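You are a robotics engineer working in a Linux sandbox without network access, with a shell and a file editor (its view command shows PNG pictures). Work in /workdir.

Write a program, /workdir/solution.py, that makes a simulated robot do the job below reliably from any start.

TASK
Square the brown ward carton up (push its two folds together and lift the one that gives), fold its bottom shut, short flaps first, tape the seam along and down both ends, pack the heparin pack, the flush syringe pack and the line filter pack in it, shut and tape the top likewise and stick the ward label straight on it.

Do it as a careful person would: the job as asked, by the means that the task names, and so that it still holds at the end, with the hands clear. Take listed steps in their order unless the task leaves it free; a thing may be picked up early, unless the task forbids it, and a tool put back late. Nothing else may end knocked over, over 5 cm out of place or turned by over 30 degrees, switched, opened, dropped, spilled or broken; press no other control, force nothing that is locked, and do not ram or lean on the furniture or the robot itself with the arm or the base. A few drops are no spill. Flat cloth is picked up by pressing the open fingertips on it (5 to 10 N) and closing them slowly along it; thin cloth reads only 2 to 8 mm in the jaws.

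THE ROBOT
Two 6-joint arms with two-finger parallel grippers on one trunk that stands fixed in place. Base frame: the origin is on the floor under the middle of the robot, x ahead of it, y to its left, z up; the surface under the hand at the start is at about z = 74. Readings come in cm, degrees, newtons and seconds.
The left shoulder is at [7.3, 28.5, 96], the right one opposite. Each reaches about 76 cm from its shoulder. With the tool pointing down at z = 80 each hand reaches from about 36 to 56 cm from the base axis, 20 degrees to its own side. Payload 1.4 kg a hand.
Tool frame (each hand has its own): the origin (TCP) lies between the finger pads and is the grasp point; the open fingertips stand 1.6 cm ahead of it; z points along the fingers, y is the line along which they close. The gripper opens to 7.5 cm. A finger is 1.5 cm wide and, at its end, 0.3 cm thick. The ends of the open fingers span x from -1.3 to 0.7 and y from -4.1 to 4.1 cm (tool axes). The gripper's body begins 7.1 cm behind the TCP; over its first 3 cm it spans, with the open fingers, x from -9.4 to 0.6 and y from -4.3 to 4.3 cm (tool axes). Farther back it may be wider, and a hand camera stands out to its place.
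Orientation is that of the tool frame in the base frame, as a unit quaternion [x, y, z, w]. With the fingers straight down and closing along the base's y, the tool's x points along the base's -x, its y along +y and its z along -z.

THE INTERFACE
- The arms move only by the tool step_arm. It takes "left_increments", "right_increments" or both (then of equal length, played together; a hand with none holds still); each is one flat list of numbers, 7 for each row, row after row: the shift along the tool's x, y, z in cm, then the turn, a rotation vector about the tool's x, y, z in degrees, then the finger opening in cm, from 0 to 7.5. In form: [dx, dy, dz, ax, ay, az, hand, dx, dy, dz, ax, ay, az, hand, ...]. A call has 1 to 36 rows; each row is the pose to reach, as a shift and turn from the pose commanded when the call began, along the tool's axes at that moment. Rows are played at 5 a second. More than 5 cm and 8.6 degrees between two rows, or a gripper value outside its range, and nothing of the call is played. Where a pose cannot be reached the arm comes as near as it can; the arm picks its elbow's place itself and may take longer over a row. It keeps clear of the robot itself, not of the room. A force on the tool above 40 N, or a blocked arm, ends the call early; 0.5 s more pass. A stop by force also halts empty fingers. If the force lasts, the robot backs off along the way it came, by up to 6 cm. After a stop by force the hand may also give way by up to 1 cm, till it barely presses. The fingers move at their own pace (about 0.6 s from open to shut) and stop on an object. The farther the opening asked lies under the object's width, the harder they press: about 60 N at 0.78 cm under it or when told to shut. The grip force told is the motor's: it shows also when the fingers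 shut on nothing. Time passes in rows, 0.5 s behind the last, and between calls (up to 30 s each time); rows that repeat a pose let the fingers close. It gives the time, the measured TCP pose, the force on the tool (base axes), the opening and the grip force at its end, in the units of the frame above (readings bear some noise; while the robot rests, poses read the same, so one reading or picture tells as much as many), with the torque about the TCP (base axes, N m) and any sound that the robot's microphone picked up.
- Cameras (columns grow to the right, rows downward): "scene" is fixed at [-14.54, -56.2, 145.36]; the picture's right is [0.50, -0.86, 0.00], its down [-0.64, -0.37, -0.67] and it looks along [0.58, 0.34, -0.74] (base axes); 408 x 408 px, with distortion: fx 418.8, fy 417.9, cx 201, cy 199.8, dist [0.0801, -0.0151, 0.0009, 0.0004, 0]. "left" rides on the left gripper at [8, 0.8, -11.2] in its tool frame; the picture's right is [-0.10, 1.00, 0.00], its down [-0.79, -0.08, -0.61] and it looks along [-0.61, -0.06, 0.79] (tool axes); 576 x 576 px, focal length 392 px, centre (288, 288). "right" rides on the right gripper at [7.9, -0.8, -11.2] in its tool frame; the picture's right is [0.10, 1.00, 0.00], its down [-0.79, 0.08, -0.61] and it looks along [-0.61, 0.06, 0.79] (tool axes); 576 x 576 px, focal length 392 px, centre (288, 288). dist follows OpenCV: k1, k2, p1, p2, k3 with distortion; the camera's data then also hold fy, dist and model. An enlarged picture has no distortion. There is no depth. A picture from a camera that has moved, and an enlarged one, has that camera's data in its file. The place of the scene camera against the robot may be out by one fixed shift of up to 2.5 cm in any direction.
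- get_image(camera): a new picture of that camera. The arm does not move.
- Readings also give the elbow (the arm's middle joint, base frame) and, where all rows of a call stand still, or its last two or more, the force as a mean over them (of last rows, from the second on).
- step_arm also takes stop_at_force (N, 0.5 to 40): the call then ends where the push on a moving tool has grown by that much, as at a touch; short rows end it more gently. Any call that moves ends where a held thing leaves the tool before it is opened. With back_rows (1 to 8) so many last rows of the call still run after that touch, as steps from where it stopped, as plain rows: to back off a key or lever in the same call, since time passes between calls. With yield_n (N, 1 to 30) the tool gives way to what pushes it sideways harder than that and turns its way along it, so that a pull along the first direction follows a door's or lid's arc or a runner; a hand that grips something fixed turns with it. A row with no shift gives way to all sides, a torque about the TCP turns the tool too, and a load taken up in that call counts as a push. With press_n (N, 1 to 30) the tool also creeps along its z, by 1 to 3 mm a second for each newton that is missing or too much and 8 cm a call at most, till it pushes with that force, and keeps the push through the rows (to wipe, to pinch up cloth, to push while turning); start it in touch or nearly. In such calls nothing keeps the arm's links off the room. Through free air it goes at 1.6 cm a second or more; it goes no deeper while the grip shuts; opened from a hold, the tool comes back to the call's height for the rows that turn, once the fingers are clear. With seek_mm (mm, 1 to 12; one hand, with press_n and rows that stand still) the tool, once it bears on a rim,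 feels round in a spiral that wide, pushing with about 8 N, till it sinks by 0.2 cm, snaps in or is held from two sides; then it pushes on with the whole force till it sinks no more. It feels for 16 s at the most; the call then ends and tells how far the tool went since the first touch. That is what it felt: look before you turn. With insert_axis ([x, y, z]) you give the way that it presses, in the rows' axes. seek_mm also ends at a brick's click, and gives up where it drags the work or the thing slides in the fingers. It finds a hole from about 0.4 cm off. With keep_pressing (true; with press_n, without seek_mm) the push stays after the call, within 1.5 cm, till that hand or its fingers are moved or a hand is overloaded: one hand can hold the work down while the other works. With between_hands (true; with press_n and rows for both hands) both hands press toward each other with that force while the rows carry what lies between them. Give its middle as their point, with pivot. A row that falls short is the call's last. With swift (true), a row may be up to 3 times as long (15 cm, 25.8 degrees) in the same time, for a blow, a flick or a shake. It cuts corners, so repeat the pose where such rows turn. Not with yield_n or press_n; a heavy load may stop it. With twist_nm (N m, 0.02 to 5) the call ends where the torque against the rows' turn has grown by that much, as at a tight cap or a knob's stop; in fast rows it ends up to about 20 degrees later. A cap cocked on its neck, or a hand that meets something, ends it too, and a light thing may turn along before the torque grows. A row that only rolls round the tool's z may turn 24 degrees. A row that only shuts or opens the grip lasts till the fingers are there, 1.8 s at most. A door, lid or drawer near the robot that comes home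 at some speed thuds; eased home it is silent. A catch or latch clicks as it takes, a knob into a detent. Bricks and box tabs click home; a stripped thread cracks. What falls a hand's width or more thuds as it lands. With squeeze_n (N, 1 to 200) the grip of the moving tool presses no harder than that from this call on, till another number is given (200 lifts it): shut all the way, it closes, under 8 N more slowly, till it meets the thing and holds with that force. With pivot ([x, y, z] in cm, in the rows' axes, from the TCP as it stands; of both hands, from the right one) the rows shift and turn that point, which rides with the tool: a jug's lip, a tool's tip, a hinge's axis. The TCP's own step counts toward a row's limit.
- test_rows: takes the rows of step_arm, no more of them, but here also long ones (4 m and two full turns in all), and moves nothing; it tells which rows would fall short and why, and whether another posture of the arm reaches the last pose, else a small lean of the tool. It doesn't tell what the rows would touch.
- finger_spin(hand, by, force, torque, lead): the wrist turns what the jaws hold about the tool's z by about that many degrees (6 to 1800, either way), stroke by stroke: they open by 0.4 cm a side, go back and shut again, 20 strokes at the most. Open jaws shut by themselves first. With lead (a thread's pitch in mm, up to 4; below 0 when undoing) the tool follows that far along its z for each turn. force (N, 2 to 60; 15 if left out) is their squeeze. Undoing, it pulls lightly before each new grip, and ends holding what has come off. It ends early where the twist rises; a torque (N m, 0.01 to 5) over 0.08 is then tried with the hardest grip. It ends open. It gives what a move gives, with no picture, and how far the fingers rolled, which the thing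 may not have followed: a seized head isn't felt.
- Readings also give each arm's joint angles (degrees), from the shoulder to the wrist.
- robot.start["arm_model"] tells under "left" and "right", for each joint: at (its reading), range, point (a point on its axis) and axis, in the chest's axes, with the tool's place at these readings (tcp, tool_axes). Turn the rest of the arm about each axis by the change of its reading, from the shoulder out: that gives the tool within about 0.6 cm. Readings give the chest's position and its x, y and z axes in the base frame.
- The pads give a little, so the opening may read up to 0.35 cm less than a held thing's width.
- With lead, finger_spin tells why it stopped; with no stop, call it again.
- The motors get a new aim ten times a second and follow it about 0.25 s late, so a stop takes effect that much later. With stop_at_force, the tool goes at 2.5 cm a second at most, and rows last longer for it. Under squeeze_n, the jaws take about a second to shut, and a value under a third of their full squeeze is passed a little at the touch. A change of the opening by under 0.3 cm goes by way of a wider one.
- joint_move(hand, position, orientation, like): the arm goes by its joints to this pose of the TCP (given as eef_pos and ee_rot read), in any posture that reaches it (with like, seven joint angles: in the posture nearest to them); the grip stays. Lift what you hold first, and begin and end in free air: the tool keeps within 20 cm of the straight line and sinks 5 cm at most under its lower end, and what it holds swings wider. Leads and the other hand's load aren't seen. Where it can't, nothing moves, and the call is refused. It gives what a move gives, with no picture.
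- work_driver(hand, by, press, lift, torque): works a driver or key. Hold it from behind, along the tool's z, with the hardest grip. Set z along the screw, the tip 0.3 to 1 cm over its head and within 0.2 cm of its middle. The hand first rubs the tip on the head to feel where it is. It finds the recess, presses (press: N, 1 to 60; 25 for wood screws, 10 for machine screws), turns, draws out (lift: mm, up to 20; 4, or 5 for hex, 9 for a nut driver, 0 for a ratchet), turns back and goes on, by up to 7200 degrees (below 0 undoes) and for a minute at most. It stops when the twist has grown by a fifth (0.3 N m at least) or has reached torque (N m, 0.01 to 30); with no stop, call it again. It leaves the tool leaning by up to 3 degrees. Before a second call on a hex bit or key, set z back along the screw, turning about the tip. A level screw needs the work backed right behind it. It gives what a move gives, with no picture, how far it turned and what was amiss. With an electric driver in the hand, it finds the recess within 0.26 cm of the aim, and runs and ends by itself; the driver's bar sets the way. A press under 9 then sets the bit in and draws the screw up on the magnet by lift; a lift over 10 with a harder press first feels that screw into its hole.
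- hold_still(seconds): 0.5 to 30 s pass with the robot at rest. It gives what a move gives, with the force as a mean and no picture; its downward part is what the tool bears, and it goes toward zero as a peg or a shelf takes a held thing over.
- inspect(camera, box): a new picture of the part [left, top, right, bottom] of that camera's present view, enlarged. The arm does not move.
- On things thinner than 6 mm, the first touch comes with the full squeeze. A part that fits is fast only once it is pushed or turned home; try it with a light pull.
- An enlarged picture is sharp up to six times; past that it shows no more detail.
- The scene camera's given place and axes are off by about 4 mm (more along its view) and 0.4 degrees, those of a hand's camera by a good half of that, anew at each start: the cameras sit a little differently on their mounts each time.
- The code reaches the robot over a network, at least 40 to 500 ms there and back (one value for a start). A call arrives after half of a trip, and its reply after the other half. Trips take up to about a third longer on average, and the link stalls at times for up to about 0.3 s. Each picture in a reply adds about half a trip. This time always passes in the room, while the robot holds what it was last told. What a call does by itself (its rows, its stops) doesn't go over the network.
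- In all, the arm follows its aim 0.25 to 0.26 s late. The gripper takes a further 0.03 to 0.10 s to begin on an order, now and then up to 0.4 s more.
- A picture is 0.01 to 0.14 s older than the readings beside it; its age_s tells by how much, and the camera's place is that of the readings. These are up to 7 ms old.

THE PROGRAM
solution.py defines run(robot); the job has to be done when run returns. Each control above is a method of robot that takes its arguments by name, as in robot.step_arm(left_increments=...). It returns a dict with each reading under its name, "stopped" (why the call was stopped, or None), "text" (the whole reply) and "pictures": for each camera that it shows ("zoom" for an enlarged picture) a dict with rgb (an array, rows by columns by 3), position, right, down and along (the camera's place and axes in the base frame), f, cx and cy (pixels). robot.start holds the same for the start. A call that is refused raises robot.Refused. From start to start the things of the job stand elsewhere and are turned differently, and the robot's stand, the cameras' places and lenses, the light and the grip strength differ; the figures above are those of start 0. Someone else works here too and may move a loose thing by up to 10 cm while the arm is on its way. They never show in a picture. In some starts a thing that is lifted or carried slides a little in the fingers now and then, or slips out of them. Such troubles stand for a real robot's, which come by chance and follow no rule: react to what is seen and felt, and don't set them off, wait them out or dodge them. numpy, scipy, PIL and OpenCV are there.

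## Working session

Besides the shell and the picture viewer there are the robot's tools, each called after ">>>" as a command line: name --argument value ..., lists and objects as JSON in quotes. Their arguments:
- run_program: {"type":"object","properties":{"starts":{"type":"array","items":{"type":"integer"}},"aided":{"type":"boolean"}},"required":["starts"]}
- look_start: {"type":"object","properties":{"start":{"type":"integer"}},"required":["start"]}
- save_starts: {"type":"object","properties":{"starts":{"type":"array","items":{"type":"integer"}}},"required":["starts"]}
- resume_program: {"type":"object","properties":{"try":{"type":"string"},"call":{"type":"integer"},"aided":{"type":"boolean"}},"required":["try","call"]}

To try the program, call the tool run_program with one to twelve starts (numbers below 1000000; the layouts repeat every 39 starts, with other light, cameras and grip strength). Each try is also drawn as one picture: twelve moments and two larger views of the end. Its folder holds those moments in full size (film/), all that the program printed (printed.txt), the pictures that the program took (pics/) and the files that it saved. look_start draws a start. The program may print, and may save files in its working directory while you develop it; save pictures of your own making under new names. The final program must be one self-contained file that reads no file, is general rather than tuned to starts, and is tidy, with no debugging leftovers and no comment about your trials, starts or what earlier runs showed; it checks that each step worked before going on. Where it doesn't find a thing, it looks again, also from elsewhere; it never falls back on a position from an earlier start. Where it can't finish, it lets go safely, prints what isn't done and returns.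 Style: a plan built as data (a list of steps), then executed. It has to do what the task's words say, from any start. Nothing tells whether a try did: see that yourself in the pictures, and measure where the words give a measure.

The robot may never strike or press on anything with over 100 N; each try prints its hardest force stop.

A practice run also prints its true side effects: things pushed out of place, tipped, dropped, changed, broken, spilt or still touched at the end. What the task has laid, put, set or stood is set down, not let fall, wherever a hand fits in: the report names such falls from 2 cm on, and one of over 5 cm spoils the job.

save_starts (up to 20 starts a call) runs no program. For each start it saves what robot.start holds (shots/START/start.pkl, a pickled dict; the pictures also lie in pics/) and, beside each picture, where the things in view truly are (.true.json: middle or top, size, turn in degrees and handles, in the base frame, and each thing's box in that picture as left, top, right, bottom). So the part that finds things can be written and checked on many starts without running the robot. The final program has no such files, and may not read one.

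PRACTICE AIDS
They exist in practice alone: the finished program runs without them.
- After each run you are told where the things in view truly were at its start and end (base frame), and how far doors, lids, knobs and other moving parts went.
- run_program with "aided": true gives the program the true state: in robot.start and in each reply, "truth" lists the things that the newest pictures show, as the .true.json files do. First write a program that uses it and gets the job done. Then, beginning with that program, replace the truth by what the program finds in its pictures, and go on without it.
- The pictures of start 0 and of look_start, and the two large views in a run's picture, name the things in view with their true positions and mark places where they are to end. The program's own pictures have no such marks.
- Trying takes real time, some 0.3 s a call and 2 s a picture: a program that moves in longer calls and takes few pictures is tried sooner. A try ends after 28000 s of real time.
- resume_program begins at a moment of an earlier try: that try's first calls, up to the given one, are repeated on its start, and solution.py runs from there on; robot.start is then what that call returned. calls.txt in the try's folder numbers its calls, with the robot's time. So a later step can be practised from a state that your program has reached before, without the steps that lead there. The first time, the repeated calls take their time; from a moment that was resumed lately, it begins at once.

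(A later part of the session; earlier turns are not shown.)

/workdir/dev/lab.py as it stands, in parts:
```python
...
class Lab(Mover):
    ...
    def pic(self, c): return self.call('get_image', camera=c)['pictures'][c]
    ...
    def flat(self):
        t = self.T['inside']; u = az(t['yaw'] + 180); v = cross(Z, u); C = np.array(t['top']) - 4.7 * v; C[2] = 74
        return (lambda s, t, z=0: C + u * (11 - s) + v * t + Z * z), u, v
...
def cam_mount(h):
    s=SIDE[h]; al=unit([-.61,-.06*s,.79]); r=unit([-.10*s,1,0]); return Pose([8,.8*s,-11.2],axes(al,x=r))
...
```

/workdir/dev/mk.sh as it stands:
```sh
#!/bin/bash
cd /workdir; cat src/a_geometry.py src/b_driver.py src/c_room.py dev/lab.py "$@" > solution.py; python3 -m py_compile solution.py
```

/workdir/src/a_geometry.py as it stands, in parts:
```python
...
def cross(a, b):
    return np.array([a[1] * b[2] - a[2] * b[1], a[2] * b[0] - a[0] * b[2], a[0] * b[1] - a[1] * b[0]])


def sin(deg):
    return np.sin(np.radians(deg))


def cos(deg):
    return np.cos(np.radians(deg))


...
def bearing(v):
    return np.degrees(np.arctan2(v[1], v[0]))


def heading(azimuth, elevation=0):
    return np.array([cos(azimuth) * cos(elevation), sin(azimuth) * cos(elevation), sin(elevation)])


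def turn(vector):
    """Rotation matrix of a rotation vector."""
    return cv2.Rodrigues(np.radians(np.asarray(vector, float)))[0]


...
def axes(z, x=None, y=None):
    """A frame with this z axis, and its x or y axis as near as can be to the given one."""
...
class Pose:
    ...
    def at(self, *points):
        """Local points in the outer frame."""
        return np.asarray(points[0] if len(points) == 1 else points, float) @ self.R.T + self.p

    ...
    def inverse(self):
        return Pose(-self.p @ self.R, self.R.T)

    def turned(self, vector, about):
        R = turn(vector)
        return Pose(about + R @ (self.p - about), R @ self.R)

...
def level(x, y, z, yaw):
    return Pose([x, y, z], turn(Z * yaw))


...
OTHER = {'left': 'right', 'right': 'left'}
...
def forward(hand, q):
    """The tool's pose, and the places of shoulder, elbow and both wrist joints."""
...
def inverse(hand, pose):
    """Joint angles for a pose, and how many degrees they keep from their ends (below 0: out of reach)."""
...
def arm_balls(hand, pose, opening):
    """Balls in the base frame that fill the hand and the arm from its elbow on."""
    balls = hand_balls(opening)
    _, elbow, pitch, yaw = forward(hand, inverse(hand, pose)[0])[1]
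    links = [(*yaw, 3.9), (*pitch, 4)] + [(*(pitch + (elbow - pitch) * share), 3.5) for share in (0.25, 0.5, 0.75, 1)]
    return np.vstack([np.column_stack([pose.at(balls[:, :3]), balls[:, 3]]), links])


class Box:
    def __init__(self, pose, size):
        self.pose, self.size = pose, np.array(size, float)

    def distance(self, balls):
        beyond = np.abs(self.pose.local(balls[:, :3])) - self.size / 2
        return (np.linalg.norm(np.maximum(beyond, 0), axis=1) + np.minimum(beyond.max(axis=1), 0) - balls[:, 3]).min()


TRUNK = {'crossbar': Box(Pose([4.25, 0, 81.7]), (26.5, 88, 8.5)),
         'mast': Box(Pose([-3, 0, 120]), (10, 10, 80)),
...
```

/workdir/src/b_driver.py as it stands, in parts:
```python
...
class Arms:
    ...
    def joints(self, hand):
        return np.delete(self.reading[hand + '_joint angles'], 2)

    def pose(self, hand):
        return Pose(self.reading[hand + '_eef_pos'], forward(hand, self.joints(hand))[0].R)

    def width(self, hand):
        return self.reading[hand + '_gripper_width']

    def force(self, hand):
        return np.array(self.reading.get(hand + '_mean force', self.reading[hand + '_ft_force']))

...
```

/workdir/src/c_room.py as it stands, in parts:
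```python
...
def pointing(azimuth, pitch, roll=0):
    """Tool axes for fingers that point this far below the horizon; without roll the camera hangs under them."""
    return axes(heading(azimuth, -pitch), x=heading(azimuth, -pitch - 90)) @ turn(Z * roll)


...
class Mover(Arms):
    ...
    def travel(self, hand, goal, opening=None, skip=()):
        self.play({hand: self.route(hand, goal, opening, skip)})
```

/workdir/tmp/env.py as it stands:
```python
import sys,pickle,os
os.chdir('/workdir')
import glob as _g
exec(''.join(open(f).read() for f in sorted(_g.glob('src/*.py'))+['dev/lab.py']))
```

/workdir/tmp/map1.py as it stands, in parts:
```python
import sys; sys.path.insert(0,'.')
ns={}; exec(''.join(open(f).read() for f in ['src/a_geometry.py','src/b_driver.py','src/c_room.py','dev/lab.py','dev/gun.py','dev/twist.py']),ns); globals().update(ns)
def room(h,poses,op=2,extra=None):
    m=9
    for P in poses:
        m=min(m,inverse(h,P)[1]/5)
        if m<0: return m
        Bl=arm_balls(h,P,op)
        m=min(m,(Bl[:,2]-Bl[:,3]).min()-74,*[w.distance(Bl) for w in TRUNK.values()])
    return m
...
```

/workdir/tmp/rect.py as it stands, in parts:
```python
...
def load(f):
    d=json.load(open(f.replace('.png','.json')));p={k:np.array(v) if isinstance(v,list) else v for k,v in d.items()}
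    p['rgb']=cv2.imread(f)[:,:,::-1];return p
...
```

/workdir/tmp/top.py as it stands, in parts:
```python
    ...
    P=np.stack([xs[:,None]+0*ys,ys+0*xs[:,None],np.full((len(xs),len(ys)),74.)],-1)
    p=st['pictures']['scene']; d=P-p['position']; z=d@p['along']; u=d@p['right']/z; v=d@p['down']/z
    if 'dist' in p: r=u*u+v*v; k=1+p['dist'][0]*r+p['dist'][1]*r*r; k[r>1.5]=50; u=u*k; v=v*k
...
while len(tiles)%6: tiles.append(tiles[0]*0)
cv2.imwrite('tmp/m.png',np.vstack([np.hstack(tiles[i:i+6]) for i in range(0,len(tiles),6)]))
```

View /workdir/tmp/m2.png

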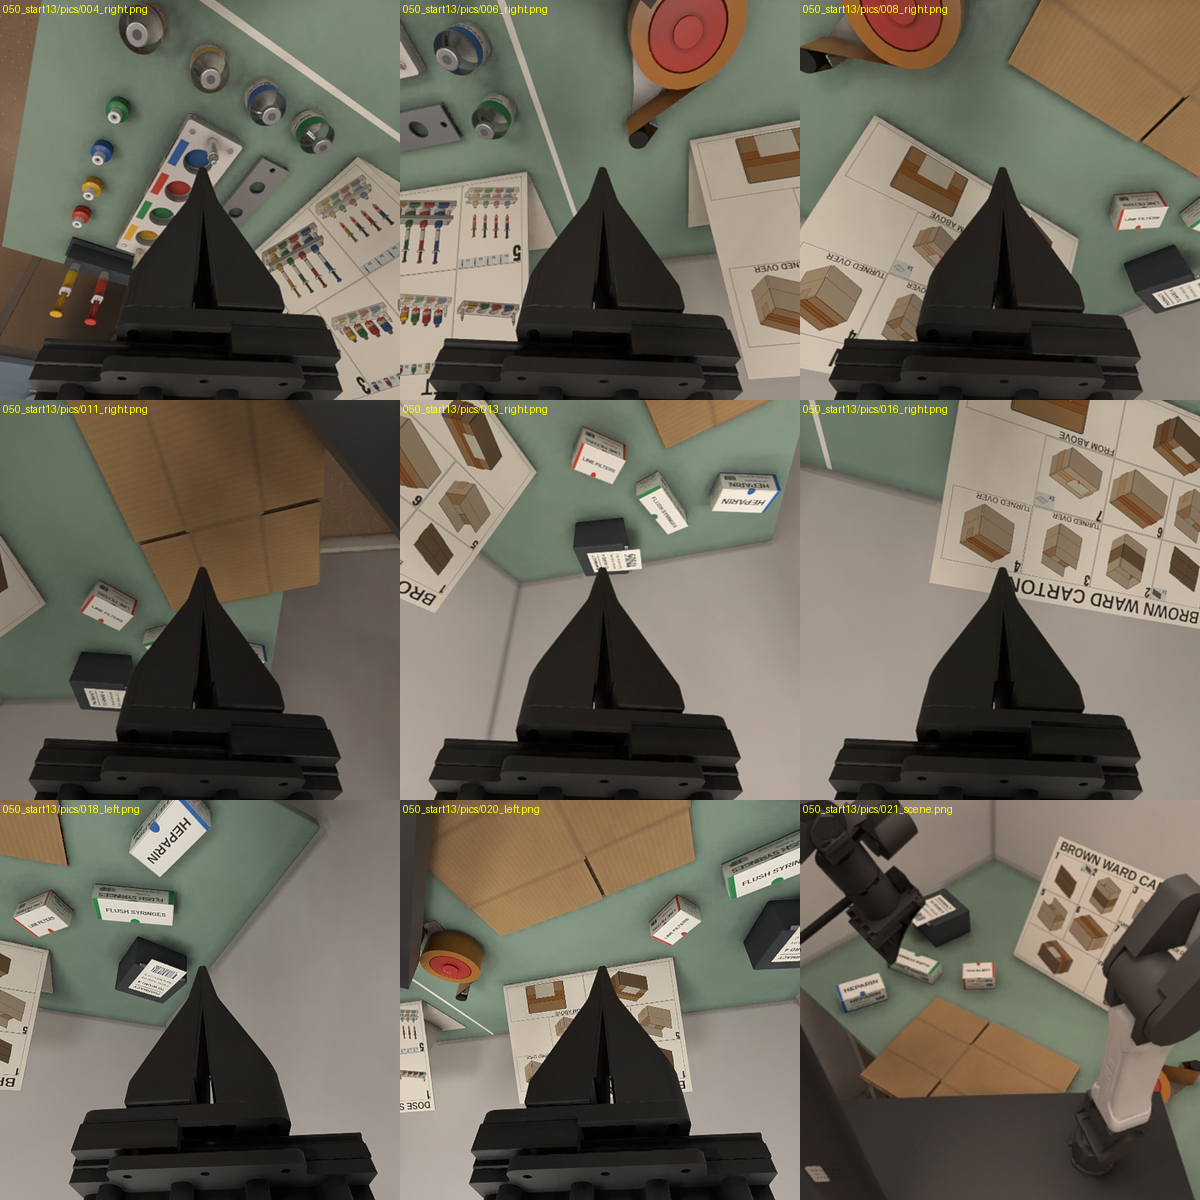

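```bash
cd /workdir && python3 - <<'E'
import re
s=open('src/a_geometry.py').read()
s=s.replace('''class Box:
    def __init__(self, pose, size):
        self.pose, self.size = pose, np.array(size, float)
''','''CUBE = np.array([[x, y, z] for x in (-0.5, 0.5) for y in (-0.5, 0.5) for z in (-0.5, 0.5)])


class Box:
    def __init__(self, pose, size):
        self.pose, self.size = pose, np.array(size, float)

    def corners(self):
        return self.pose.at(CUBE * self.size)

    def hides(self, eye, points):
        """Which of the points lie behind the box as seen from the eye."""
        start = self.pose.local(eye)
        ray = self.pose.local(points) - start + 1e-9
        one, two = (-self.size / 2 - start) / ray, (self.size / 2 - start) / ray
        enters, leaves = np.minimum(one, two).max(axis=1), np.maximum(one, two).min(axis=1)
        return (enters < leaves) & (leaves > 0) & (enters < 1 - 0.6 / np.linalg.norm(ray, axis=1))
''')
s=s.replace('''TRUNK = {''','''class Drum(Box):
    """A cylinder about the z axis."""
    RING = np.array([[cos(a) / 2, sin(a) / 2, z] for a in range(0, 360, 15) for z in (-0.5, 0.5)])

    def corners(self):
        return self.pose.at(self.RING * self.size)


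TRUNK = {''')
open('src/a_geometry.py','w').write(s)
E
cat > src/d_vision.py <<'E'


# ---------------------------------------------------------------- pictures

def ramp(value, low, high):
    return np.clip((value - low) / (high - low), 0, 1)


def sample(image, pixels, outside=0.0):
    pixels = np.asarray(pixels, np.float32)
    return cv2.remap(image, pixels[..., 0], pixels[..., 1], cv2.INTER_LINEAR, borderValue=outside)


class View:
    """A hand camera's picture, split by colour. The hand truly stands a little off its reading: self.error tells how."""

    def __init__(self, picture, hand, tool, robot_balls, tables):
        self.hand, self.tool, self.rgb = hand, tool, picture['rgb']
        self.camera = Pose(picture['position'], np.column_stack([picture[k] for k in ('right', 'down', 'along')]))
        self.focal, self.centre = picture['f'], np.array([picture['cx'], picture['cy']])
        self.error, self.spread = np.zeros(6), np.array([3, 3, 3, 0.35, 0.35, 0.35])
        red, green, blue = cv2.split(np.log(cv2.GaussianBlur(self.rgb.astype(np.float32), (0, 0), 0.8) + 1))
        warm, cool, light = red - green, blue - green, (red + green + blue) / 3
        greenish = (warm + cool < -0.12) & (warm < 0) & (cool > -0.3) & (light > 3.8)
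        if greenish.sum() > 4000 or hand not in tables:
            tables.setdefault(hand, []).append([np.median(part[greenish]) if greenish.any() else usual
                                                for part, usual in ((warm, -0.12), (cool, -0.09), (light, 4.7))])
        table = np.median(tables[hand], axis=0).astype(np.float32)
        warm, cool, self.light = warm - table[0], cool - table[1], light - table[2]
        lit = ramp(self.light, -1.25, -0.95)
        self.colour = {
            'table': ramp(np.hypot(warm, cool), 0.13, 0.07) * lit,
            'card': ramp(warm, 0.17, 0.27) * ramp(cool + 0.1 * warm, -0.11, -0.19) * ramp(warm + cool, 0.45, 0.33) * lit,
            'tape': ramp(warm - cool, 0.8, 0.95) * ramp(cool, -0.25, -0.35) * lit,
            'red': ramp(warm + cool, 0.42, 0.6) * lit,
            'green': ramp(warm + cool, -0.2, -0.4) * ramp(cool, 0, -0.1) * lit,
            'blue': ramp(cool - warm, 0.25, 0.45) * ramp(cool, 0.15, 0.25) * lit,
            'white': ramp(np.hypot(warm - 0.17, cool - 0.05), 0.17, 0.11) * ramp(self.light, -0.3, -0.1),
            'dark': 1 - ramp(self.light, -0.85, -0.6)}
        self.colour['pack'] = (1 - self.colour['table']) * (1 - self.colour['card']) * ramp(self.light, -0.85, -0.6)
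        robot = self.paint([box.corners() for box in TRUNK.values()])
        for ball, place in zip(robot_balls, self.camera.local(robot_balls[:, :3])):
            if place[2] > ball[3] + 1:
                middle = np.clip(self.centre + self.focal * place[:2] / place[2], -5000, 5000)
                radius = self.focal * (ball[3] + 0.6) / place[2] * np.linalg.norm(place) / place[2] + 12
                cv2.circle(robot, tuple(int(k) for k in middle), int(min(radius, 3000)), 1, -1)
        plain = (self.colour['table'] + self.colour['card'] + self.colour['tape'] + self.colour['red'] < 0.5)
        self.open = 1 - cv2.morphologyEx(robot * plain.astype(np.uint8), cv2.MORPH_OPEN, np.ones((5, 5))).astype(np.float32)

    def true(self, pose, error=None):
        """Where something that rides on the hand truly is."""
        error = self.error if error is None else error
        return pose.turned(error[:3], self.tool.p) + error[3:]

    def project(self, points, error=None):
        local = self.true(self.camera, error).local(points)
        return self.centre + self.focal * local[..., :2] / np.maximum(local[..., 2:], 1)

    def ground(self, pixels, height):
        """Where the rays through these pixels meet a level plane."""
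        camera = self.true(self.camera)
        rays = np.insert((np.asarray(pixels, float) - self.centre) / self.focal, 2, 1, axis=-1) @ camera.R.T
        return camera.p + rays * ((height - camera.p[2]) / np.minimum(rays[..., 2:], -0.05))

    def outline(self, corners):
        """The outline of a convex body in the picture, cut off in front of the lens."""
        local = self.true(self.camera).local(corners)
        front, behind = local[local[:, 2] > 2], local[local[:, 2] <= 2]
        if len(behind) and len(front):
            share = (front[:, None, 2:] - 2) / (front[:, None, 2:] - behind[None, :, 2:])
            front = np.vstack([front, (front[:, None] + (behind[None] - front[:, None]) * share).reshape(-1, 3)])
        return cv2.convexHull(np.float32(self.centre + self.focal * front[:, :2] / front[:, 2:]))[:, 0] if len(front) else None

    def paint(self, bodies, scale=1):
        canvas = np.zeros((self.rgb.shape[0] // scale, self.rgb.shape[1] // scale), np.uint8)
        for outline in map(self.outline, bodies):
            if outline is not None:
                cv2.fillConvexPoly(canvas, np.int32((outline + 0.5) * 16 / scale - 8), 1, shift=4)
        return canvas

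    def evidence(self, colour, scale):
        """For each pixel of a smaller picture, how much it speaks for (+1) or against (-1) this colour."""
        size = self.rgb.shape[1] // scale, self.rgb.shape[0] // scale
        return cv2.resize((2 * self.colour[colour] - 1) * self.open, size, interpolation=cv2.INTER_AREA)


def edge_marks(view, parts, reach, screens=()):
    """Points on the visible edges of the (colour, box) parts, and where the picture has the edge, up to 'reach' pixels off.

    Gives rows of: two corner numbers, the share between them, the edge's normal, the place found and a weight."""
    eye, corners = view.true(view.camera), [box.corners() for _, box in parts]
    covered = {colour: view.paint([c for c, part in zip(corners, parts) if part[0] == colour]).astype(np.float32) for colour, _ in parts}
    steps, marks, first = np.arange(-reach - 3, reach + 4), [], 0
    for (colour, box), points in zip(parts, corners):
        first += len(points)
        depth, pixels = eye.local(points)[:, 2], view.project(points)
        if depth.min() < 1.5:
            continue
        hull = cv2.convexHull(np.float32(pixels), returnPoints=False)[:, 0]
        rows = [(i, j, (k + 0.5) / count) for i, j in zip(hull, np.roll(hull, -1))
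                for count in [min(60, int(np.linalg.norm(pixels[i] - pixels[j]) / 7 + 0.4))] for k in range(count)]
        if not rows:
            continue
        rows = np.array(rows)
        i, j, share = rows[:, 0].astype(int), rows[:, 1].astype(int), rows[:, 2:]
        spots = points[i] + (points[j] - points[i]) * share
        place, along = view.project(spots), pixels[j] - pixels[i]
        normal = along[:, ::-1] * [1, -1] / np.linalg.norm(along, axis=1)[:, None]
        normal *= np.sign(((place - pixels.mean(axis=0)) * normal).sum(axis=1))[:, None]
        line = place[:, None] + normal[:, None] * steps[None, :, None]
        clear = sample(view.open, line) > 0.9
        seen = clear[:, reach:reach + 7].all(axis=1)
        for other in [part[1] for part in parts if part[1] is not box and type(part[1]) is Box] + list(screens):
            seen &= ~other.hides(eye.p, spots)
        inner = sample(covered[colour], line[:, reach + 6:reach + 7])[:, 0] > 0.5
        profile = np.where(inner[:, None], sample(view.light, line) * 5, sample(view.colour[colour], line))
        fall = sum(profile[:, 3 - k:len(steps) - 3 - k] - profile[:, 3 + k:len(steps) - 3 + k] for k in (1, 2, 3)) / 3
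        fall = np.where(inner[:, None], np.minimum(np.abs(fall), 0.5) + 0.05 * np.abs(fall), fall)
        fall *= clear[:, :-6] & clear[:, 6:]
        best = np.argmax(fall * (1 - 0.3 * (steps[3:-3] / reach) ** 2), axis=1)
        weight = (fall.max(axis=1) > 0.3) * np.where(inner, 0.4 * (reach < 9), 1)
        found = place + normal * (best - reach)[:, None]
        marks.append(np.column_stack([i + first - len(points), j + first - len(points), share, normal, found, weight, inner])[seen])
    return np.vstack(marks) if marks else np.zeros((0, 9))


class Fit:
    """Fits the numbers of a model, and the errors of the views, so that the model's edges lie on those of the pictures."""

    def __init__(self, views, model, guess, spread, reaches=(16, 10, 6, 4, 3), screens=(), start=None):
        self.views, self.model, count = views, model, len(guess)
        prior = np.concatenate([guess] + [view.expected for view in views])
        spread = np.concatenate([spread] + [view.spread for view in views])
        state = np.concatenate([guess if start is None else start] + [view.error for view in views]).astype(float)
        for reach in reaches:
            parts = model(state[:count])
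            marks = [edge_marks(view, parts, reach, screens) for view in views]
            weight, inner = np.vstack(marks)[:, 7:].T
            for _ in range(3):
                miss = self.misses(state, marks)
                slopes = np.column_stack([(self.misses(state + step, marks) - miss) / 0.01 for step in np.eye(len(state)) * 0.01])
                trust = weight / (1 + (miss / (0.3 * reach)) ** 2) ** 1.5 / 16
                curvature = slopes.T * trust @ slopes + np.diag(spread ** -2.0)
                state -= np.linalg.solve(curvature, slopes.T * trust @ miss + (state - prior) / spread ** 2)
            for view, error in zip(views, state[count:].reshape(-1, 6)):
                view.error = error.copy()
        hits = (np.abs(self.misses(state, marks)) < 2.5) & (weight > 0)
        self.values, self.doubt = state[:count], np.sqrt(np.diag(np.linalg.inv(curvature)))[:count]
        self.count, self.match = (hits & (inner == 0)).sum(), (hits & (inner == 0)).sum() / max(1, (inner == 0).sum())

    def misses(self, state, marks):
        count = len(state) - 6 * len(self.views)
        corners, misses = np.vstack([box.corners() for _, box in self.model(state[:count])]), []
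        for view, error, rows in zip(self.views, state[count:].reshape(-1, 6), marks):
            one, two = corners[rows[:, 0].astype(int)], corners[rows[:, 1].astype(int)]
            misses.append(((view.project(one + (two - one) * rows[:, 2:3], error) - rows[:, 5:7]) * rows[:, 3:5]).sum(axis=1))
        return np.concatenate(misses)


def climb(score, start, steps, rounds=5):
    """A pattern search for the highest score."""
    here, steps = np.array(start, float), np.array(steps, float)
    best = score(here)
    for _ in range(rounds):
        for _ in range(12):
            before = here
            for step in np.diag(steps)[steps > 0]:
                for trial in (here + step, here - step):
                    value = score(trial)
                    if value > best:
                        here, best = trial, value
                        break
            if here is before:
                break
            value = score(2 * here - before)
            if value > best:
                here, best = 2 * here - before, value
        steps = steps / 2
    return best, here
E
sed -i 's/        self.error, self.spread = np.zeros(6), np.array(\[3, 3, 3, 0.35, 0.35, 0.35\])/        self.error, self.expected, self.spread = np.zeros(6), np.zeros(6), np.array([3, 3, 3, 0.35, 0.35, 0.35])/' src/d_vision.py
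cat > tmp/vis.py <<'E'
exec(open('/workdir/tmp/env.py').read())
import glob,json
from PIL import Image
def survey(run):
    d=pickle.load(open(run+'/data.pkl','rb')); fs=[f for f in sorted(glob.glob(run+'/pics/*.png')) if '/000_' not in f and ('left' in f or 'right' in f)]
    V=[];tables={}
    for f,v in zip(fs,d['views']):
        h=v['hand']; P=Pose(*v['tcp']); pic=dict(v['pic'],rgb=np.array(Image.open(f).convert('RGB')))
        balls=np.vstack([arm_balls(h,P,v['width']),arm_balls(OTHER[h],forward(OTHER[h],v['other'])[0],0)])
        w=View(pic,h,P,balls,tables); w.q=v['q']; w.truth=v.get('truth'); w.rec=v; V.append(w)
    return V,d['truth']
COL=dict(table=(0,160,0),card=(200,140,60),white=(255,255,255),tape=(255,200,0),red=(255,0,0),green=(0,255,200),blue=(0,0,255))
def classes(v):
    im=np.zeros(v.rgb.shape)+90*(1-v.colour['dark'][...,None])
    for k,c in COL.items(): a=v.colour[k][...,None]; im=im*(1-a)+a*np.array(c)
    im[v.open<.5]=(120,0,120); return im.astype(np.uint8)
def overlay(v,parts,marks=True,col=(0,255,255)):
    im=v.rgb.copy()
    for c,b in parts:
        o=v.outline(b.corners())
        if o is not None: cv2.polylines(im,[np.int32(o*16)],True,col,1,cv2.LINE_AA,4)
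    if marks:
        for m in edge_marks(v,parts,4): cv2.circle(im,(int(m[5]),int(m[6])),1,(255,0,0) if m[7]==0 else (0,0,255) if m[8] else (255,255,0),-1)
    return im
def sheet(ims,cols=4,size=300,out='tmp/m.png'):
    ims=[cv2.resize(i,(size,size),interpolation=cv2.INTER_AREA) for i in ims]; ims+=[ims[0]*0]*(-len(ims)%cols)
    Image.fromarray(np.vstack([np.hstack(ims[k:k+cols]) for k in range(0,len(ims),cols)])).save(out)
E
python3 - <<'E'
exec(open('/workdir/tmp/vis.py').read())
V,T=survey('runs/050_start4'); W,_=survey('runs/050_start13')
sheet([classes(v) for v in V[1:5]+V[6:]+W[1:5]+W[6:]])
E
```

```text
(no output)
```

View /workdir/tmp/m.png

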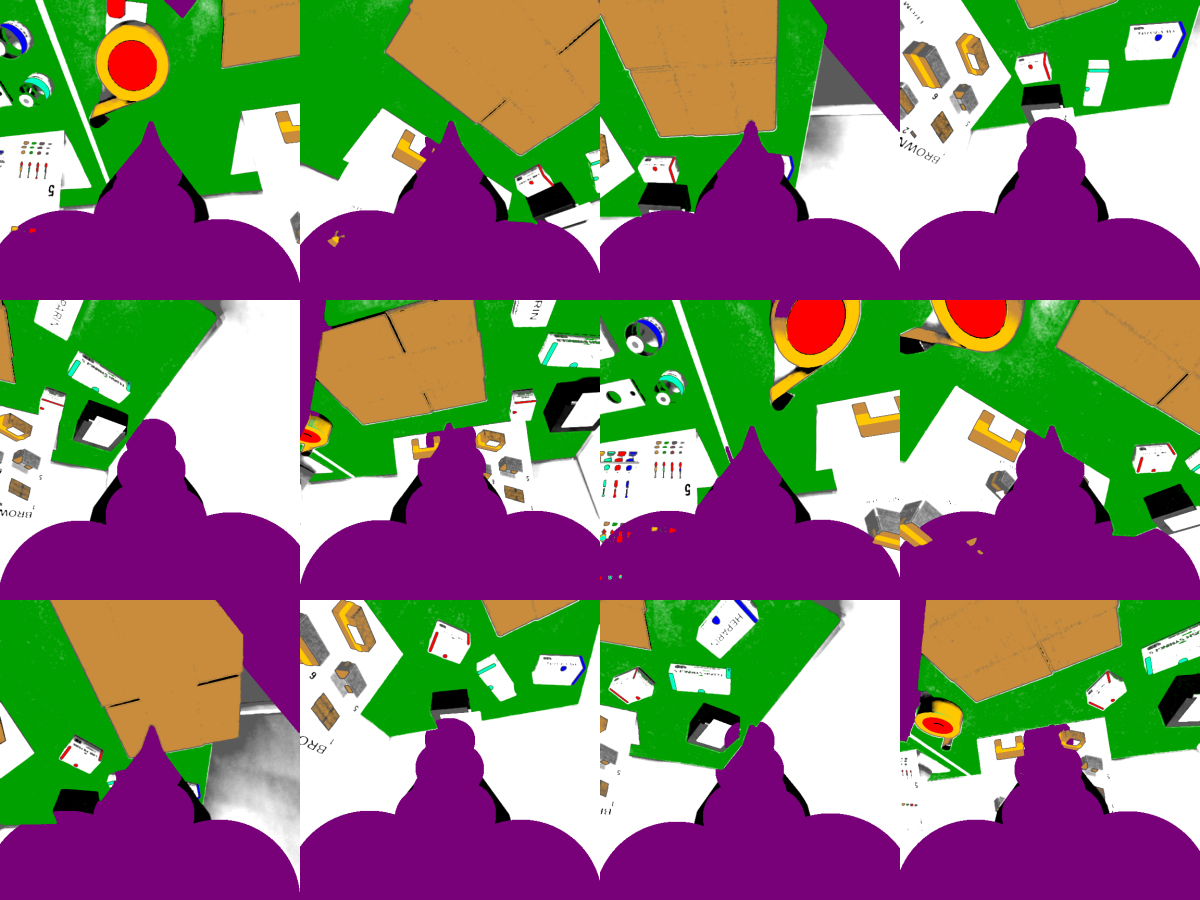

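```bash
cd /workdir && python3 - <<'E'
s=open('src/d_vision.py').read()
a=s.index("        robot = self.paint([box"); b=s.index("    def true(self")
s=s[:a]+'''        plain = self.colour['table'] + self.colour['card'] + self.colour['tape'] + self.colour['red'] < 0.5
        robot = (self.paint([box.corners() for box in TRUNK.values()]) | self.blot(other_balls, 1.5)) & plain
        fingers = self.blot(own_balls, 1.3) & (self.light < -0.7)
        fingers[430:, 40:540] = 1
        robot = cv2.morphologyEx(robot | fingers, cv2.MORPH_OPEN, np.ones((3, 3)))
        self.open = 1 - cv2.dilate(robot, np.ones((5, 5))).astype(np.float32)

    def blot(self, balls, margin):
        canvas = np.zeros(self.light.shape, np.uint8)
        for ball, place in zip(balls, self.camera.local(balls[:, :3])):
            if place[2] > ball[3] + 1:
                middle = np.clip(self.centre + self.focal * place[:2] / place[2], -5000, 5000)
                radius = self.focal * (ball[3] + margin) * np.linalg.norm(place) / place[2] ** 2 + 8
                cv2.circle(canvas, tuple(int(k) for k in middle), int(min(radius, 3000)), 1, -1)
        return canvas

'''+s[b:]
s=s.replace("def __init__(self, picture, hand, tool, robot_balls, tables):","def __init__(self, picture, hand, tool, own_balls, other_balls, tables):")
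open('src/d_vision.py','w').write(s)
s=open('tmp/vis.py').read()
s=s.replace("balls=np.vstack([arm_balls(h,P,v['width']),arm_balls(OTHER[h],forward(OTHER[h],v['other'])[0],0)])","balls=arm_balls(h,P,v['width'])[:20],arm_balls(OTHER[h],forward(OTHER[h],v['other'])[0],v.get('owidth',0))").replace("View(pic,h,P,balls,tables)","View(pic,h,P,*balls,tables)")
open('tmp/vis.py','w').write(s)
E
cat > dev/v2.py <<'E'
def trial(b):
    D=[]; rng=np.random.default_rng(1)
    def shot(h):
        p=b.pic(h); D.append(dict(hand=h,pic={k:v for k,v in p.items() if k!='rgb'},tcp=(b.pose(h).p,b.pose(h).R),q=b.joints(h),other=b.joints(OTHER[h]),width=b.width(h),owidth=b.width(OTHER[h]),force=b.force(h)))
        pickle.dump(dict(views=D,truth=b.T),open('data.pkl','wb'))
    for c in ('left','right','scene'): pass
    at,u,v=b.flat(); C=at(18.5,0)
    b.things={'wall':Box(level(*(heading(45)*55)[:2],100,45),(16,300,100)),'leaflet':Box(level(*(heading(-45)*88)[:2],87,45),(140,26,30)),'low':Box(Pose([50,0,78]),(200,200,8))}
    park={'left':Pose([30,4,104],pointing(-48,75)),'right':Pose([14,-52,104],pointing(-70,75))}
    b.travel('right',park['right'],7.5)
    for h in ('left','right'):
        poses=[]
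        while len(poses)<22:
            d=heading(rng.uniform(-180,180),-rng.uniform(30,90)); T=C+rng.normal(size=3)*[4,4,0]
            P=Pose(T-d*rng.uniform(32,48),axes(d,x=cross(d,Z))@turn(Z*rng.uniform(0,360))@turn(X*-8))@cam_mount(h).inverse()
            if b.room(h,[P],7.5,floor=2)[0]>2: poses.append(P)
        poses+= [poses[0]]
        while poses:
            q=b.joints(h); k=int(np.argmin([np.abs(inverse(h,P)[0]-q).max()+(1e3 if i==len(poses)-1 else 0) for i,P in enumerate(poses)])); P=poses.pop(k)
            try: b.travel(h,P,7.5); shot(h)
            except Trouble as e: print(e)
        b.travel(h,park[h])
E
dev/mk.sh dev/v2.py; time python3 dev/dry.py 22; python3 dev/dry.py 9;  python3 dev/dry.py 21
```

```text
dry run clean 95 calls
dry run clean 95 calls
dry run clean 95 calls
real	0m2.780s
user	0m2.834s
sys	0m0.120s
```

>>> run_program --starts '[22,9,21]' --aided true

```text
start 22: the program ran to its end; ended at 125 s after 93 calls; force stops 0; side effects: none; picture: runs/051_start22/film.png
truly, at the start (base frame, cm): brown ward carton middle [51.3, -27.7, 74.2], turned -133.0 degrees; heparin pack middle [60.4, -4.8, 76.1], turned -135.0 degrees; brown ward carton inside top [47.9, -24.5, 81.8], turned -133.0 degrees; flush syringe pack middle [67.6, -9.9, 75.8], turned -116.0 degrees; line filter pack middle [73.7, -28.7, 76.0], turned 63.0 degrees; ward label middle [79.2, -13.8, 81.5], turned -128.0 degrees; brown ward carton back bottom flap middle [34.4, -32.4, 75.1], turned to 0.0 degrees (shut 90.0, open 0.0); brown ward carton back wall middle [41.1, -38.7, 75.1], turned to 178.0 degrees (shut 90.0, open 0.0); brown ward carton front bottom flap middle [44.6, -21.5, 74.2], turned to 0.0 degrees (shut 90.0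, open 0.0); brown ward carton left bottom flap middle [47.3, -19.2, 74.8], turned to 0.0 degrees (shut 90.0, open 0.0); red tape gun middle [26.2, -54.9, 76.9], turned -41.0 degrees; brown ward carton back top flap middle [47.7, -44.9, 75.1], turned to 0.0 degrees (shut 90.0, open 0.0); brown ward carton left wall middle [53.7, -25.2, 74.8], turned to 2.0 degrees (shut 90.0, open 0.0); brown ward carton front top flap middle [58.0, -34.0, 74.2], turned to 0.0 degrees (shut 90.0, open 0.0); brown ward carton left top flap middle [60.1, -31.1, 74.8], turned to 0.0 degrees (shut 90.0, open 0.0)
truly, at the end (base frame, cm): brown ward carton middle [51.3, -27.7, 74.2], turned -133.0 degrees; heparin pack middle [60.4, -4.8, 76.1], turned -135.0 degrees; brown ward carton inside top [47.9, -24.5, 81.8], turned -133.0 degrees; flush syringe pack middle [67.6, -9.9, 75.8], turned -116.0 degrees; line filter pack middle [73.7, -28.7, 76.0], turned 63.0 degrees; ward label middle [79.2, -13.8, 81.5], turned -128.0 degrees; red tape gun middle [26.2, -54.9, 76.9], turned -41.0 degrees; red band vial middle [3.3, -64.1, 77.5], turned -145.0 degrees; yellow band vial middle [8.8, -69.6, 77.5], turned -105.0 degrees; blue band vial middle [14.4, -75.2, 77.5], turned -165.0 degrees; green vial adapter middle [-3.7, -71.9, 75.7], turned 45.0 degrees; brown ward carton right wall middle [38.7, -41.2, 74.4], turned to 2.0 degrees (shut 90.0, open 0.0); brown ward carton back bottom flap middle [34.4, -32.4, 75.1], turned to 0.0 degrees (shut 90.0, open 0.0); green band vial middle [19.9, -80.7, 77.5], turned -125.0 degrees; brown ward carton left bottom flap middle [47.3, -19.2, 74.8], turned to 0.0 degrees (shut 90.0, open 0.0); brown ward carton back wall middle [41.1, -38.7, 75.1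], turned to 178.0 degrees (shut 90.0, open 0.0)
truly, parts that move: brown ward carton back bottom flap turns from 90 (shut) to 0 (open) degrees: 0 at the start, 0 to 0 on the way, 0 at the end; brown ward carton back wall turns from 90 (shut) to 0 (open) degrees: 178 at the start, 178 to 178 on the way, 178 at the end; brown ward carton front bottom flap turns from 90 (shut) to 0 (open) degrees: 0 at the start, 0 to 0 on the way, 0 at the end; brown ward carton left bottom flap turns from 90 (shut) to 0 (open) degrees: 0 at the start, 0 to 0 on the way, 0 at the end; brown ward carton back top flap turns from 90 (shut) to 0 (open) degrees: 0 at the start, 0 to 0 on the way, 0 at the end; brown ward carton left wall turns from 90 (shut) to 0 (open) degrees: 2 at the start, 2 to 2 on the way, 2 at the end; brown ward carton front top flap turns from 90 (shut) to 0 (open) degrees: 0 at the start, 0 to 0 on the way, 0 at the end; brown ward carton left top flap turns from 90 (shut) to 0 (open) degrees: 0 at the start, 0 to 0 on the way, 0 at the end
  ! 71 ['right hand out of reach, approached as far as the arm can: row 5 (row 5: the arm would meet the other arm; short by 1.8 cm and 5.0 degrees)']
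right hand out of reach, approached as far as the arm can: row 5 (row 5: the arm would meet the other arm; short by 1.8 cm and 5.0 degrees)
  ! 72 ['right hand out of reach, approached as far as the arm can: row 1 (row 1: the arm would meet the other arm; short by 1.4 cm and 7.0 degrees)']
right hand out of reach, approached as far as the arm can: row 1 (row 1: the arm would meet the other arm; short by 1.4 cm and 7.0 degrees)

start 9: the program ran to its end; ended at 97 s after 95 calls; force stops 0; side effects: none; picture: runs/051_start9/film.png
truly, at the start (base frame, cm): brown ward carton middle [44.1, -23.5, 74.2], turned -120.0 degrees; heparin pack middle [56.6, -9.4, 76.1], turned -34.0 degrees; brown ward carton inside top [40.1, -21.1, 81.8], turned -120.0 degrees; flush syringe pack middle [65.3, -1.5, 75.8], turned -77.0 degrees; line filter pack middle [53.8, -41.0, 76.0], turned 33.0 degrees; ward label middle [77.4, -15.9, 81.5], turned -116.0 degrees; brown ward carton back bottom flap middle [28.7, -31.8, 75.1], turned to 0.0 degrees (shut 90.0, open 0.0); brown ward carton front bottom flap middle [36.2, -18.9, 74.2], turned to 0.0 degrees (shut 90.0, open 0.0); brown ward carton left bottom flap middle [38.4, -16.0, 74.8], turned to 0.0 degrees (shut 90.0, open 0.0); brown ward carton right bottom flap middle [27.2, -35.0, 74.4], turned to -0.0 degrees (shut 90.0, open 0.0); brown ward carton back wall middle [36.5, -36.4, 75.1], turned to 178.0 degrees (shut 90.0, open 0.0); brown ward carton left wall middle [45.9, -20.5, 74.8], turned to 2.0 degrees (shut 90.0, open 0.0); brown ward carton right wall middle [34.8, -39.5, 74.4], turned to 2.0 degrees (shut 90.0, open 0.0); brown ward carton back top flap middle [44.4, -41.0, 75.1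], turned to 0.0 degrees (shut 90.0, open 0.0); brown ward carton front top flap middle [52.0, -28.1, 74.2], turned to 0.0 degrees (shut 90.0, open 0.0); brown ward carton left top flap middle [53.4, -24.9, 74.8], turned to 0.0 degrees (shut 90.0, open 0.0)
truly, at the end (base frame, cm): brown ward carton middle [44.1, -23.5, 74.2], turned -120.0 degrees; heparin pack middle [56.6, -9.4, 76.1], turned -34.0 degrees; brown ward carton inside top [40.1, -21.1, 81.8], turned -120.0 degrees; flush syringe pack middle [65.3, -1.5, 75.8], turned -77.0 degrees; line filter pack middle [53.8, -41.0, 76.0], turned 33.0 degrees; ward label middle [77.4, -15.9, 81.5], turned -116.0 degrees; red tape gun middle [17.1, -57.4, 76.9], turned -50.0 degrees; brown ward carton right bottom flap middle [27.2, -35.0, 74.4], turned to -0.0 degrees (shut 90.0, open 0.0); red band vial middle [-3.8, -64.1, 77.5], turned -145.0 degrees; yellow band vial middle [1.8, -69.7, 77.5], turned -105.0 degrees; brown ward carton left bottom flap middle [38.4, -16.0, 74.8], turned to 0.0 degrees (shut 90.0, open 0.0); brown ward carton back bottom flap middle [28.7, -31.8, 75.1], turned to 0.0 degrees (shut 90.0, open 0.0); brown ward carton right wall middle [34.8, -39.5, 74.4], turned to 2.0 degrees (shut 90.0, open 0.0); blue band vial middle [7.3, -75.2, 77.5], turned -165.0 degrees; brown ward carton front bottom flap middle [36.2, -18.9, 74.2], turned to 0.0 degrees (shut 90.0, open 0.0); brown ward carton back wall middle [36.5, -36.4, 75.1], turned to 178.0 degrees (shut 90.0, open 0.0)
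truly, parts that move: brown ward carton back bottom flap turns from 90 (shut) to 0 (open) degrees: 0 at the start, 0 to 0 on the way, 0 at the end; brown ward carton front bottom flap turns from 90 (shut) to 0 (open) degrees: 0 at the start, 0 to 0 on the way, 0 at the end; brown ward carton left bottom flap turns from 90 (shut) to 0 (open) degrees: 0 at the start, 0 to 0 on the way, 0 at the end; brown ward carton right bottom flap turns from 90 (shut) to 0 (open) degrees: -0 at the start, -0 to -0 on the way, -0 at the end; brown ward carton back wall turns from 90 (shut) to 0 (open) degrees: 178 at the start, 178 to 178 on the way, 178 at the end; brown ward carton left wall turns from 90 (shut) to 0 (open) degrees: 2 at the start, 2 to 2 on the way, 2 at the end; brown ward carton right wall turns from 90 (shut) to 0 (open) degrees: 2 at the start, 2 to 2 on the way, 2 at the end; brown ward carton back top flap turns from 90 (shut) to 0 (open) degrees: 0 at the start, 0 to 0 on the way, 0 at the end

start 21: the program ran to its end; ended at 119 s after 95 calls; force stops 0; side effects: none; picture: runs/051_start21/film.png
truly, at the start (base frame, cm): brown ward carton middle [34.0, -36.5, 74.2], turned -107.0 degrees; heparin pack middle [58.1, -29.7, 76.1], turned 151.0 degrees; brown ward carton inside top [29.5, -35.2, 81.8], turned -107.0 degrees; flush syringe pack middle [50.6, -1.2, 75.8], turned -149.0 degrees; line filter pack middle [41.9, -10.6, 76.0], turned -25.0 degrees; ward label middle [70.5, -21.8, 81.5], turned -125.0 degrees; brown ward carton left bottom flap middle [26.6, -30.6, 74.8], turned to 0.0 degrees (shut 90.0, open 0.0); brown ward carton front bottom flap middle [25.2, -33.9, 74.2], turned to 0.0 degrees (shut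 90.0, open 0.0); brown ward carton left wall middle [35.0, -33.1, 74.8], turned to 2.0 degrees (shut 90.0, open 0.0); brown ward carton back bottom flap middle [20.9, -48.3, 75.1], turned to 0.0 degrees (shut 90.0, open 0.0); brown ward carton back wall middle [29.7, -50.9, 75.1], turned to 178.0 degrees (shut 90.0, open 0.0); brown ward carton left top flap middle [43.4, -35.6, 74.8], turned to 0.0 degrees (shut 90.0, open 0.0); brown ward carton right bottom flap middle [20.3, -51.7, 74.4], turned to -0.0 degrees (shut 90.0, open 0.0); brown ward carton front top flap middle [42.7, -39.1, 74.2], turned to 0.0 degrees (shut 90.0, open 0.0); brown ward carton right wall middle [28.7, -54.3, 74.4], turned to 2.0 degrees (shut 90.0, open 0.0); brown ward carton back top flap middle [38.5, -53.5, 75.1], turned to 0.0 degrees (shut 90.0, open 0.0)
truly, at the end (base frame, cm): brown ward carton middle [34.0, -36.5, 74.2], turned -107.0 degrees; heparin pack middle [58.1, -29.7, 76.1], turned 151.0 degrees; brown ward carton inside top [29.5, -35.2, 81.8], turned -107.0 degrees; flush syringe pack middle [50.6, -1.2, 75.8], turned -149.0 degrees; line filter pack middle [41.9, -10.6, 76.0], turned -25.0 degrees; ward label middle [70.5, -21.8, 81.5], turned -125.0 degrees; red tape gun middle [9.4, -63.3, 76.9], turned -29.0 degrees; brown ward carton back bottom flap middle [20.9, -48.3, 75.1], turned to 0.0 degrees (shut 90.0, open 0.0); brown ward carton right bottom flap middle [20.3, -51.7, 74.4], turned to -0.0 degrees (shut 90.0, open 0.0); brown ward carton back wall middle [29.7, -50.9, 75.1], turned to 178.0 degrees (shut 90.0, open 0.0); brown ward carton right wall middle [28.7, -54.3, 74.4], turned to 2.0 degrees (shut 90.0, open 0.0); brown ward carton front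 bottom flap middle [25.2, -33.9, 74.2], turned to 0.0 degrees (shut 90.0, open 0.0); brown ward carton back top flap middle [38.5, -53.5, 75.1], turned to 0.0 degrees (shut 90.0, open 0.0); brown ward carton left bottom flap middle [26.6, -30.6, 74.8], turned to 0.0 degrees (shut 90.0, open 0.0); brown ward carton left wall middle [35.0, -33.1, 74.8], turned to 2.0 degrees (shut 90.0, open 0.0); yellow band vial middle [-8.8, -73.2, 77.5], turned -105.0 degrees
truly, parts that move: brown ward carton left bottom flap turns from 90 (shut) to 0 (open) degrees: 0 at the start, 0 to 0 on the way, 0 at the end; brown ward carton front bottom flap turns from 90 (shut) to 0 (open) degrees: 0 at the start, 0 to 0 on the way, 0 at the end; brown ward carton left wall turns from 90 (shut) to 0 (open) degrees: 2 at the start, 2 to 2 on the way, 2 at the end; brown ward carton back bottom flap turns from 90 (shut) to 0 (open) degrees: 0 at the start, 0 to 0 on the way, 0 at the end; brown ward carton back wall turns from 90 (shut) to 0 (open) degrees: 178 at the start, 178 to 178 on the way, 178 at the end; brown ward carton left top flap turns from 90 (shut) to 0 (open) degrees: 0 at the start, 0 to 0 on the way, 0 at the end; brown ward carton right bottom flap turns from 90 (shut) to 0 (open) degrees: -0 at the start, -0 to -0 on the way, -0 at the end; brown ward carton front top flap turns from 90 (shut) to 0 (open) degrees: 0 at the start, 0 to 0 on the way, 0 at the end
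```

```bash
cd /workdir && cat > tmp/cal1.py <<'E'
exec(open('/workdir/tmp/vis.py').read())
import time
def flatparts(x,y,yaw,L=37.1,W=25.2):
    F=level(x,y,74,yaw)
    return [('card',Box(F@Pose([0,0,.2]),(L,W,.36))),('card',Box(F@Pose([-7.5,0,1.07]),(L-15,W,.36))),('card',Box(F@Pose([11,0,.8],turn(Y*2)),(L-22,W,.36)))]
def truthflat(T):
    c=np.array(T['brown ward carton']['centre']); a=np.array(T['left wall']['centre']); k=np.array(T['back wall']['centre'])
    yaw=(bearing(a-k)+T['brown ward carton']['yaw']+180)/2
    return [*((a*15+k*22)/37)[:2],yaw]
PACK={'heparin pack':(10,5.2,4.2),'flush syringe pack':(13,4.6,3.6),'line filter pack':(7.5,5,4)}
out={}
for run in sys.argv[1:]:
    V,T=survey(run); x0=truthflat(T); ims=[]
    packs=[('pack',Box(level(*T[k]['centre'],T[k]['yaw']),s)) for k,s in PACK.items() if k in T]
    model=lambda x:flatparts(*x)+packs
    t=time.time(); rows=[]
    for v in V:
        E=v.evidence('card',4); body=[b.corners() for c,b in flatparts(*x0)]
        def score(e): v.error=np.r_[e,0,0,0]; return (E*v.paint(body,4)).sum()
        v.error=np.r_[climb(score,[0,0,0],[2,2,2],3)[1],0,0,0]
        v.spread=np.array([5,5,5,1,1,1.])
        f=Fit([v],model,x0,[.02,.02,.1]); rows.append((v.hand,v.q,v.tool.p,v.tool.R,v.error,f.match,f.count))
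        ims.append(overlay(v,model(x0)))
    print(run,time.time()-t); out[run]=rows
    if run==sys.argv[1]:
        sheet(ims[::4][:12])
        for r in rows[::2]: print(r[0][0],r[1].round(),r[4],r[4][:3]@r[3],round(r[5],2),r[6])
pickle.dump(out,open('tmp/cal1.pkl','wb'))
E
python3 tmp/cal1.py runs/051_start22 runs/051_start9 runs/051_start21
```

```text
runs/051_start22 4.920153856277466
l [44. 30. 86. 41. 55. 40.] [-1.65 -1.94 -2.11 -0.69  0.45 -0.24] [ 1.12 -0.29  3.1 ] 0.9 81
l [35. 60. 60. 23. 29. 76.] [-0.98 -1.99 -1.33 -0.27  0.26  0.16] [0.1  0.52 2.53] 0.96 100
l [52. 38. 77. 23. 73. 84.] [-0.06 -0.76 -3.09  0.1   0.31 -0.07] [-0.12  1.66  2.71] 0.89 137
l [60. 40. 74. 35. 84. 52.] [-0.75 -1.11 -2.21 -0.4   0.83 -0.26] [ 1.18 -0.1   2.3 ] 0.88 116
l [ 36.  34. 104.   2.  39.  74.] [-1.24 -2.32 -2.05 -0.5   0.91 -0.02] [0.54 0.97 3.14] 0.98 124
l [ 69.  35.  67.  54. 104. -12.] [-0.62 -0.23 -2.47 -0.66  0.37 -0.5 ] [ 0.76 -1.38  2.02] 0.92 142
l [ 72.  39.  64.  44. 121. -74.] [ 0.42  1.07 -2.46  0.16 -0.4  -0.2 ] [ 0.37 -2.06  1.73] 0.99 120
l [  66.   34.   79.   30.  125. -106.] [ 0.97 -0.04 -1.93 -0.15 -0.77 -1.09] [-0.52 -0.71  1.97] 0.79 245
l [ 60.  41.  91.  -6. 102. -92.] [ 1.28  0.06 -2.88  0.11 -0.72  0.3 ] [ 0.55 -2.01  2.36] 0.99 115
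l [ 60.  46.  58.  44. 101. -90.] [ 1.35  1.08 -2.25  0.42 -0.93  0.27] [ 1.34 -1.43  2.05] 0.99 190
l [ 78.  45.  72.  40. 132. -38.] [ 0.12  0.51 -2.33 -0.39  0.28 -0.77] [ 0.37 -1.72  1.61] 0.93 140
l [  66.   34.   80.   29.  124. -106.] [ 1.   -0.12 -1.88 -0.15 -0.84 -1.13] [-0.5  -0.62  1.98] 0.82 249
r [-18.  16. 109.  42.  77. -56.] [-1.08  0.21  2.75  0.13 -0.12 -0.15] [-0.18  0.66 -2.88] 0.85 133
r [  6.   9. 103.  63. 106. -44.] [ 0.18  0.45  2.99 -0.41 -1.37  0.46] [-0.05 -0.61 -2.97] 0.9 145
r [  4.  11. 109.  60. 105.  10.] [-1.32  0.42  3.3  -0.59 -0.47  0.17] [ 1.2  -0.59 -3.31] 0.81 139
r [ 11. -37. 158.  21. 107. -59.] [-2.12  0.74  1.96  0.13 -0.69  0.24] [-0.07  0.45 -2.94] 0.88 213
r [  4. -26. 141.  27. 105. -95.] [-1.55  0.67  1.93 -0.08 -0.64  0.1 ] [-0.13  0.01 -2.57] 0.91 194
r [   6.   14.   91.   67.  115. -101.] [-1.25  0.11  2.72 -0.56 -0.2   0.56] [ 0.84  0.97 -2.71] 0.68 157
r [-13.  40.  74.  77.  60.  65.] [-2.43  0.73  3.63  0.39  0.93  0.44] [ 2.85 -2.2  -2.58] 0.87 216
r [-17.   2. 116.  50.  63.  89.] [-1.42  0.02  2.33 -0.18  0.4  -0.02] [ 0.84 -0.81 -2.46] 0.85 239
r [ -3.   1. 123.  36.  94.  91.] [-0.6   2.19  2.23 -0.18  0.29  0.67] [ 1.99  0.07 -2.48] 0.83 148
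r [-75. -22. 153.  50.  24. 105.] [-0.88  0.39  1.66 -0.06  0.04 -0.1 ] [ 1.   -0.94 -1.34] 0.86 231
runs/051_start9 5.222006559371948
runs/051_start21 4.717557907104492
```

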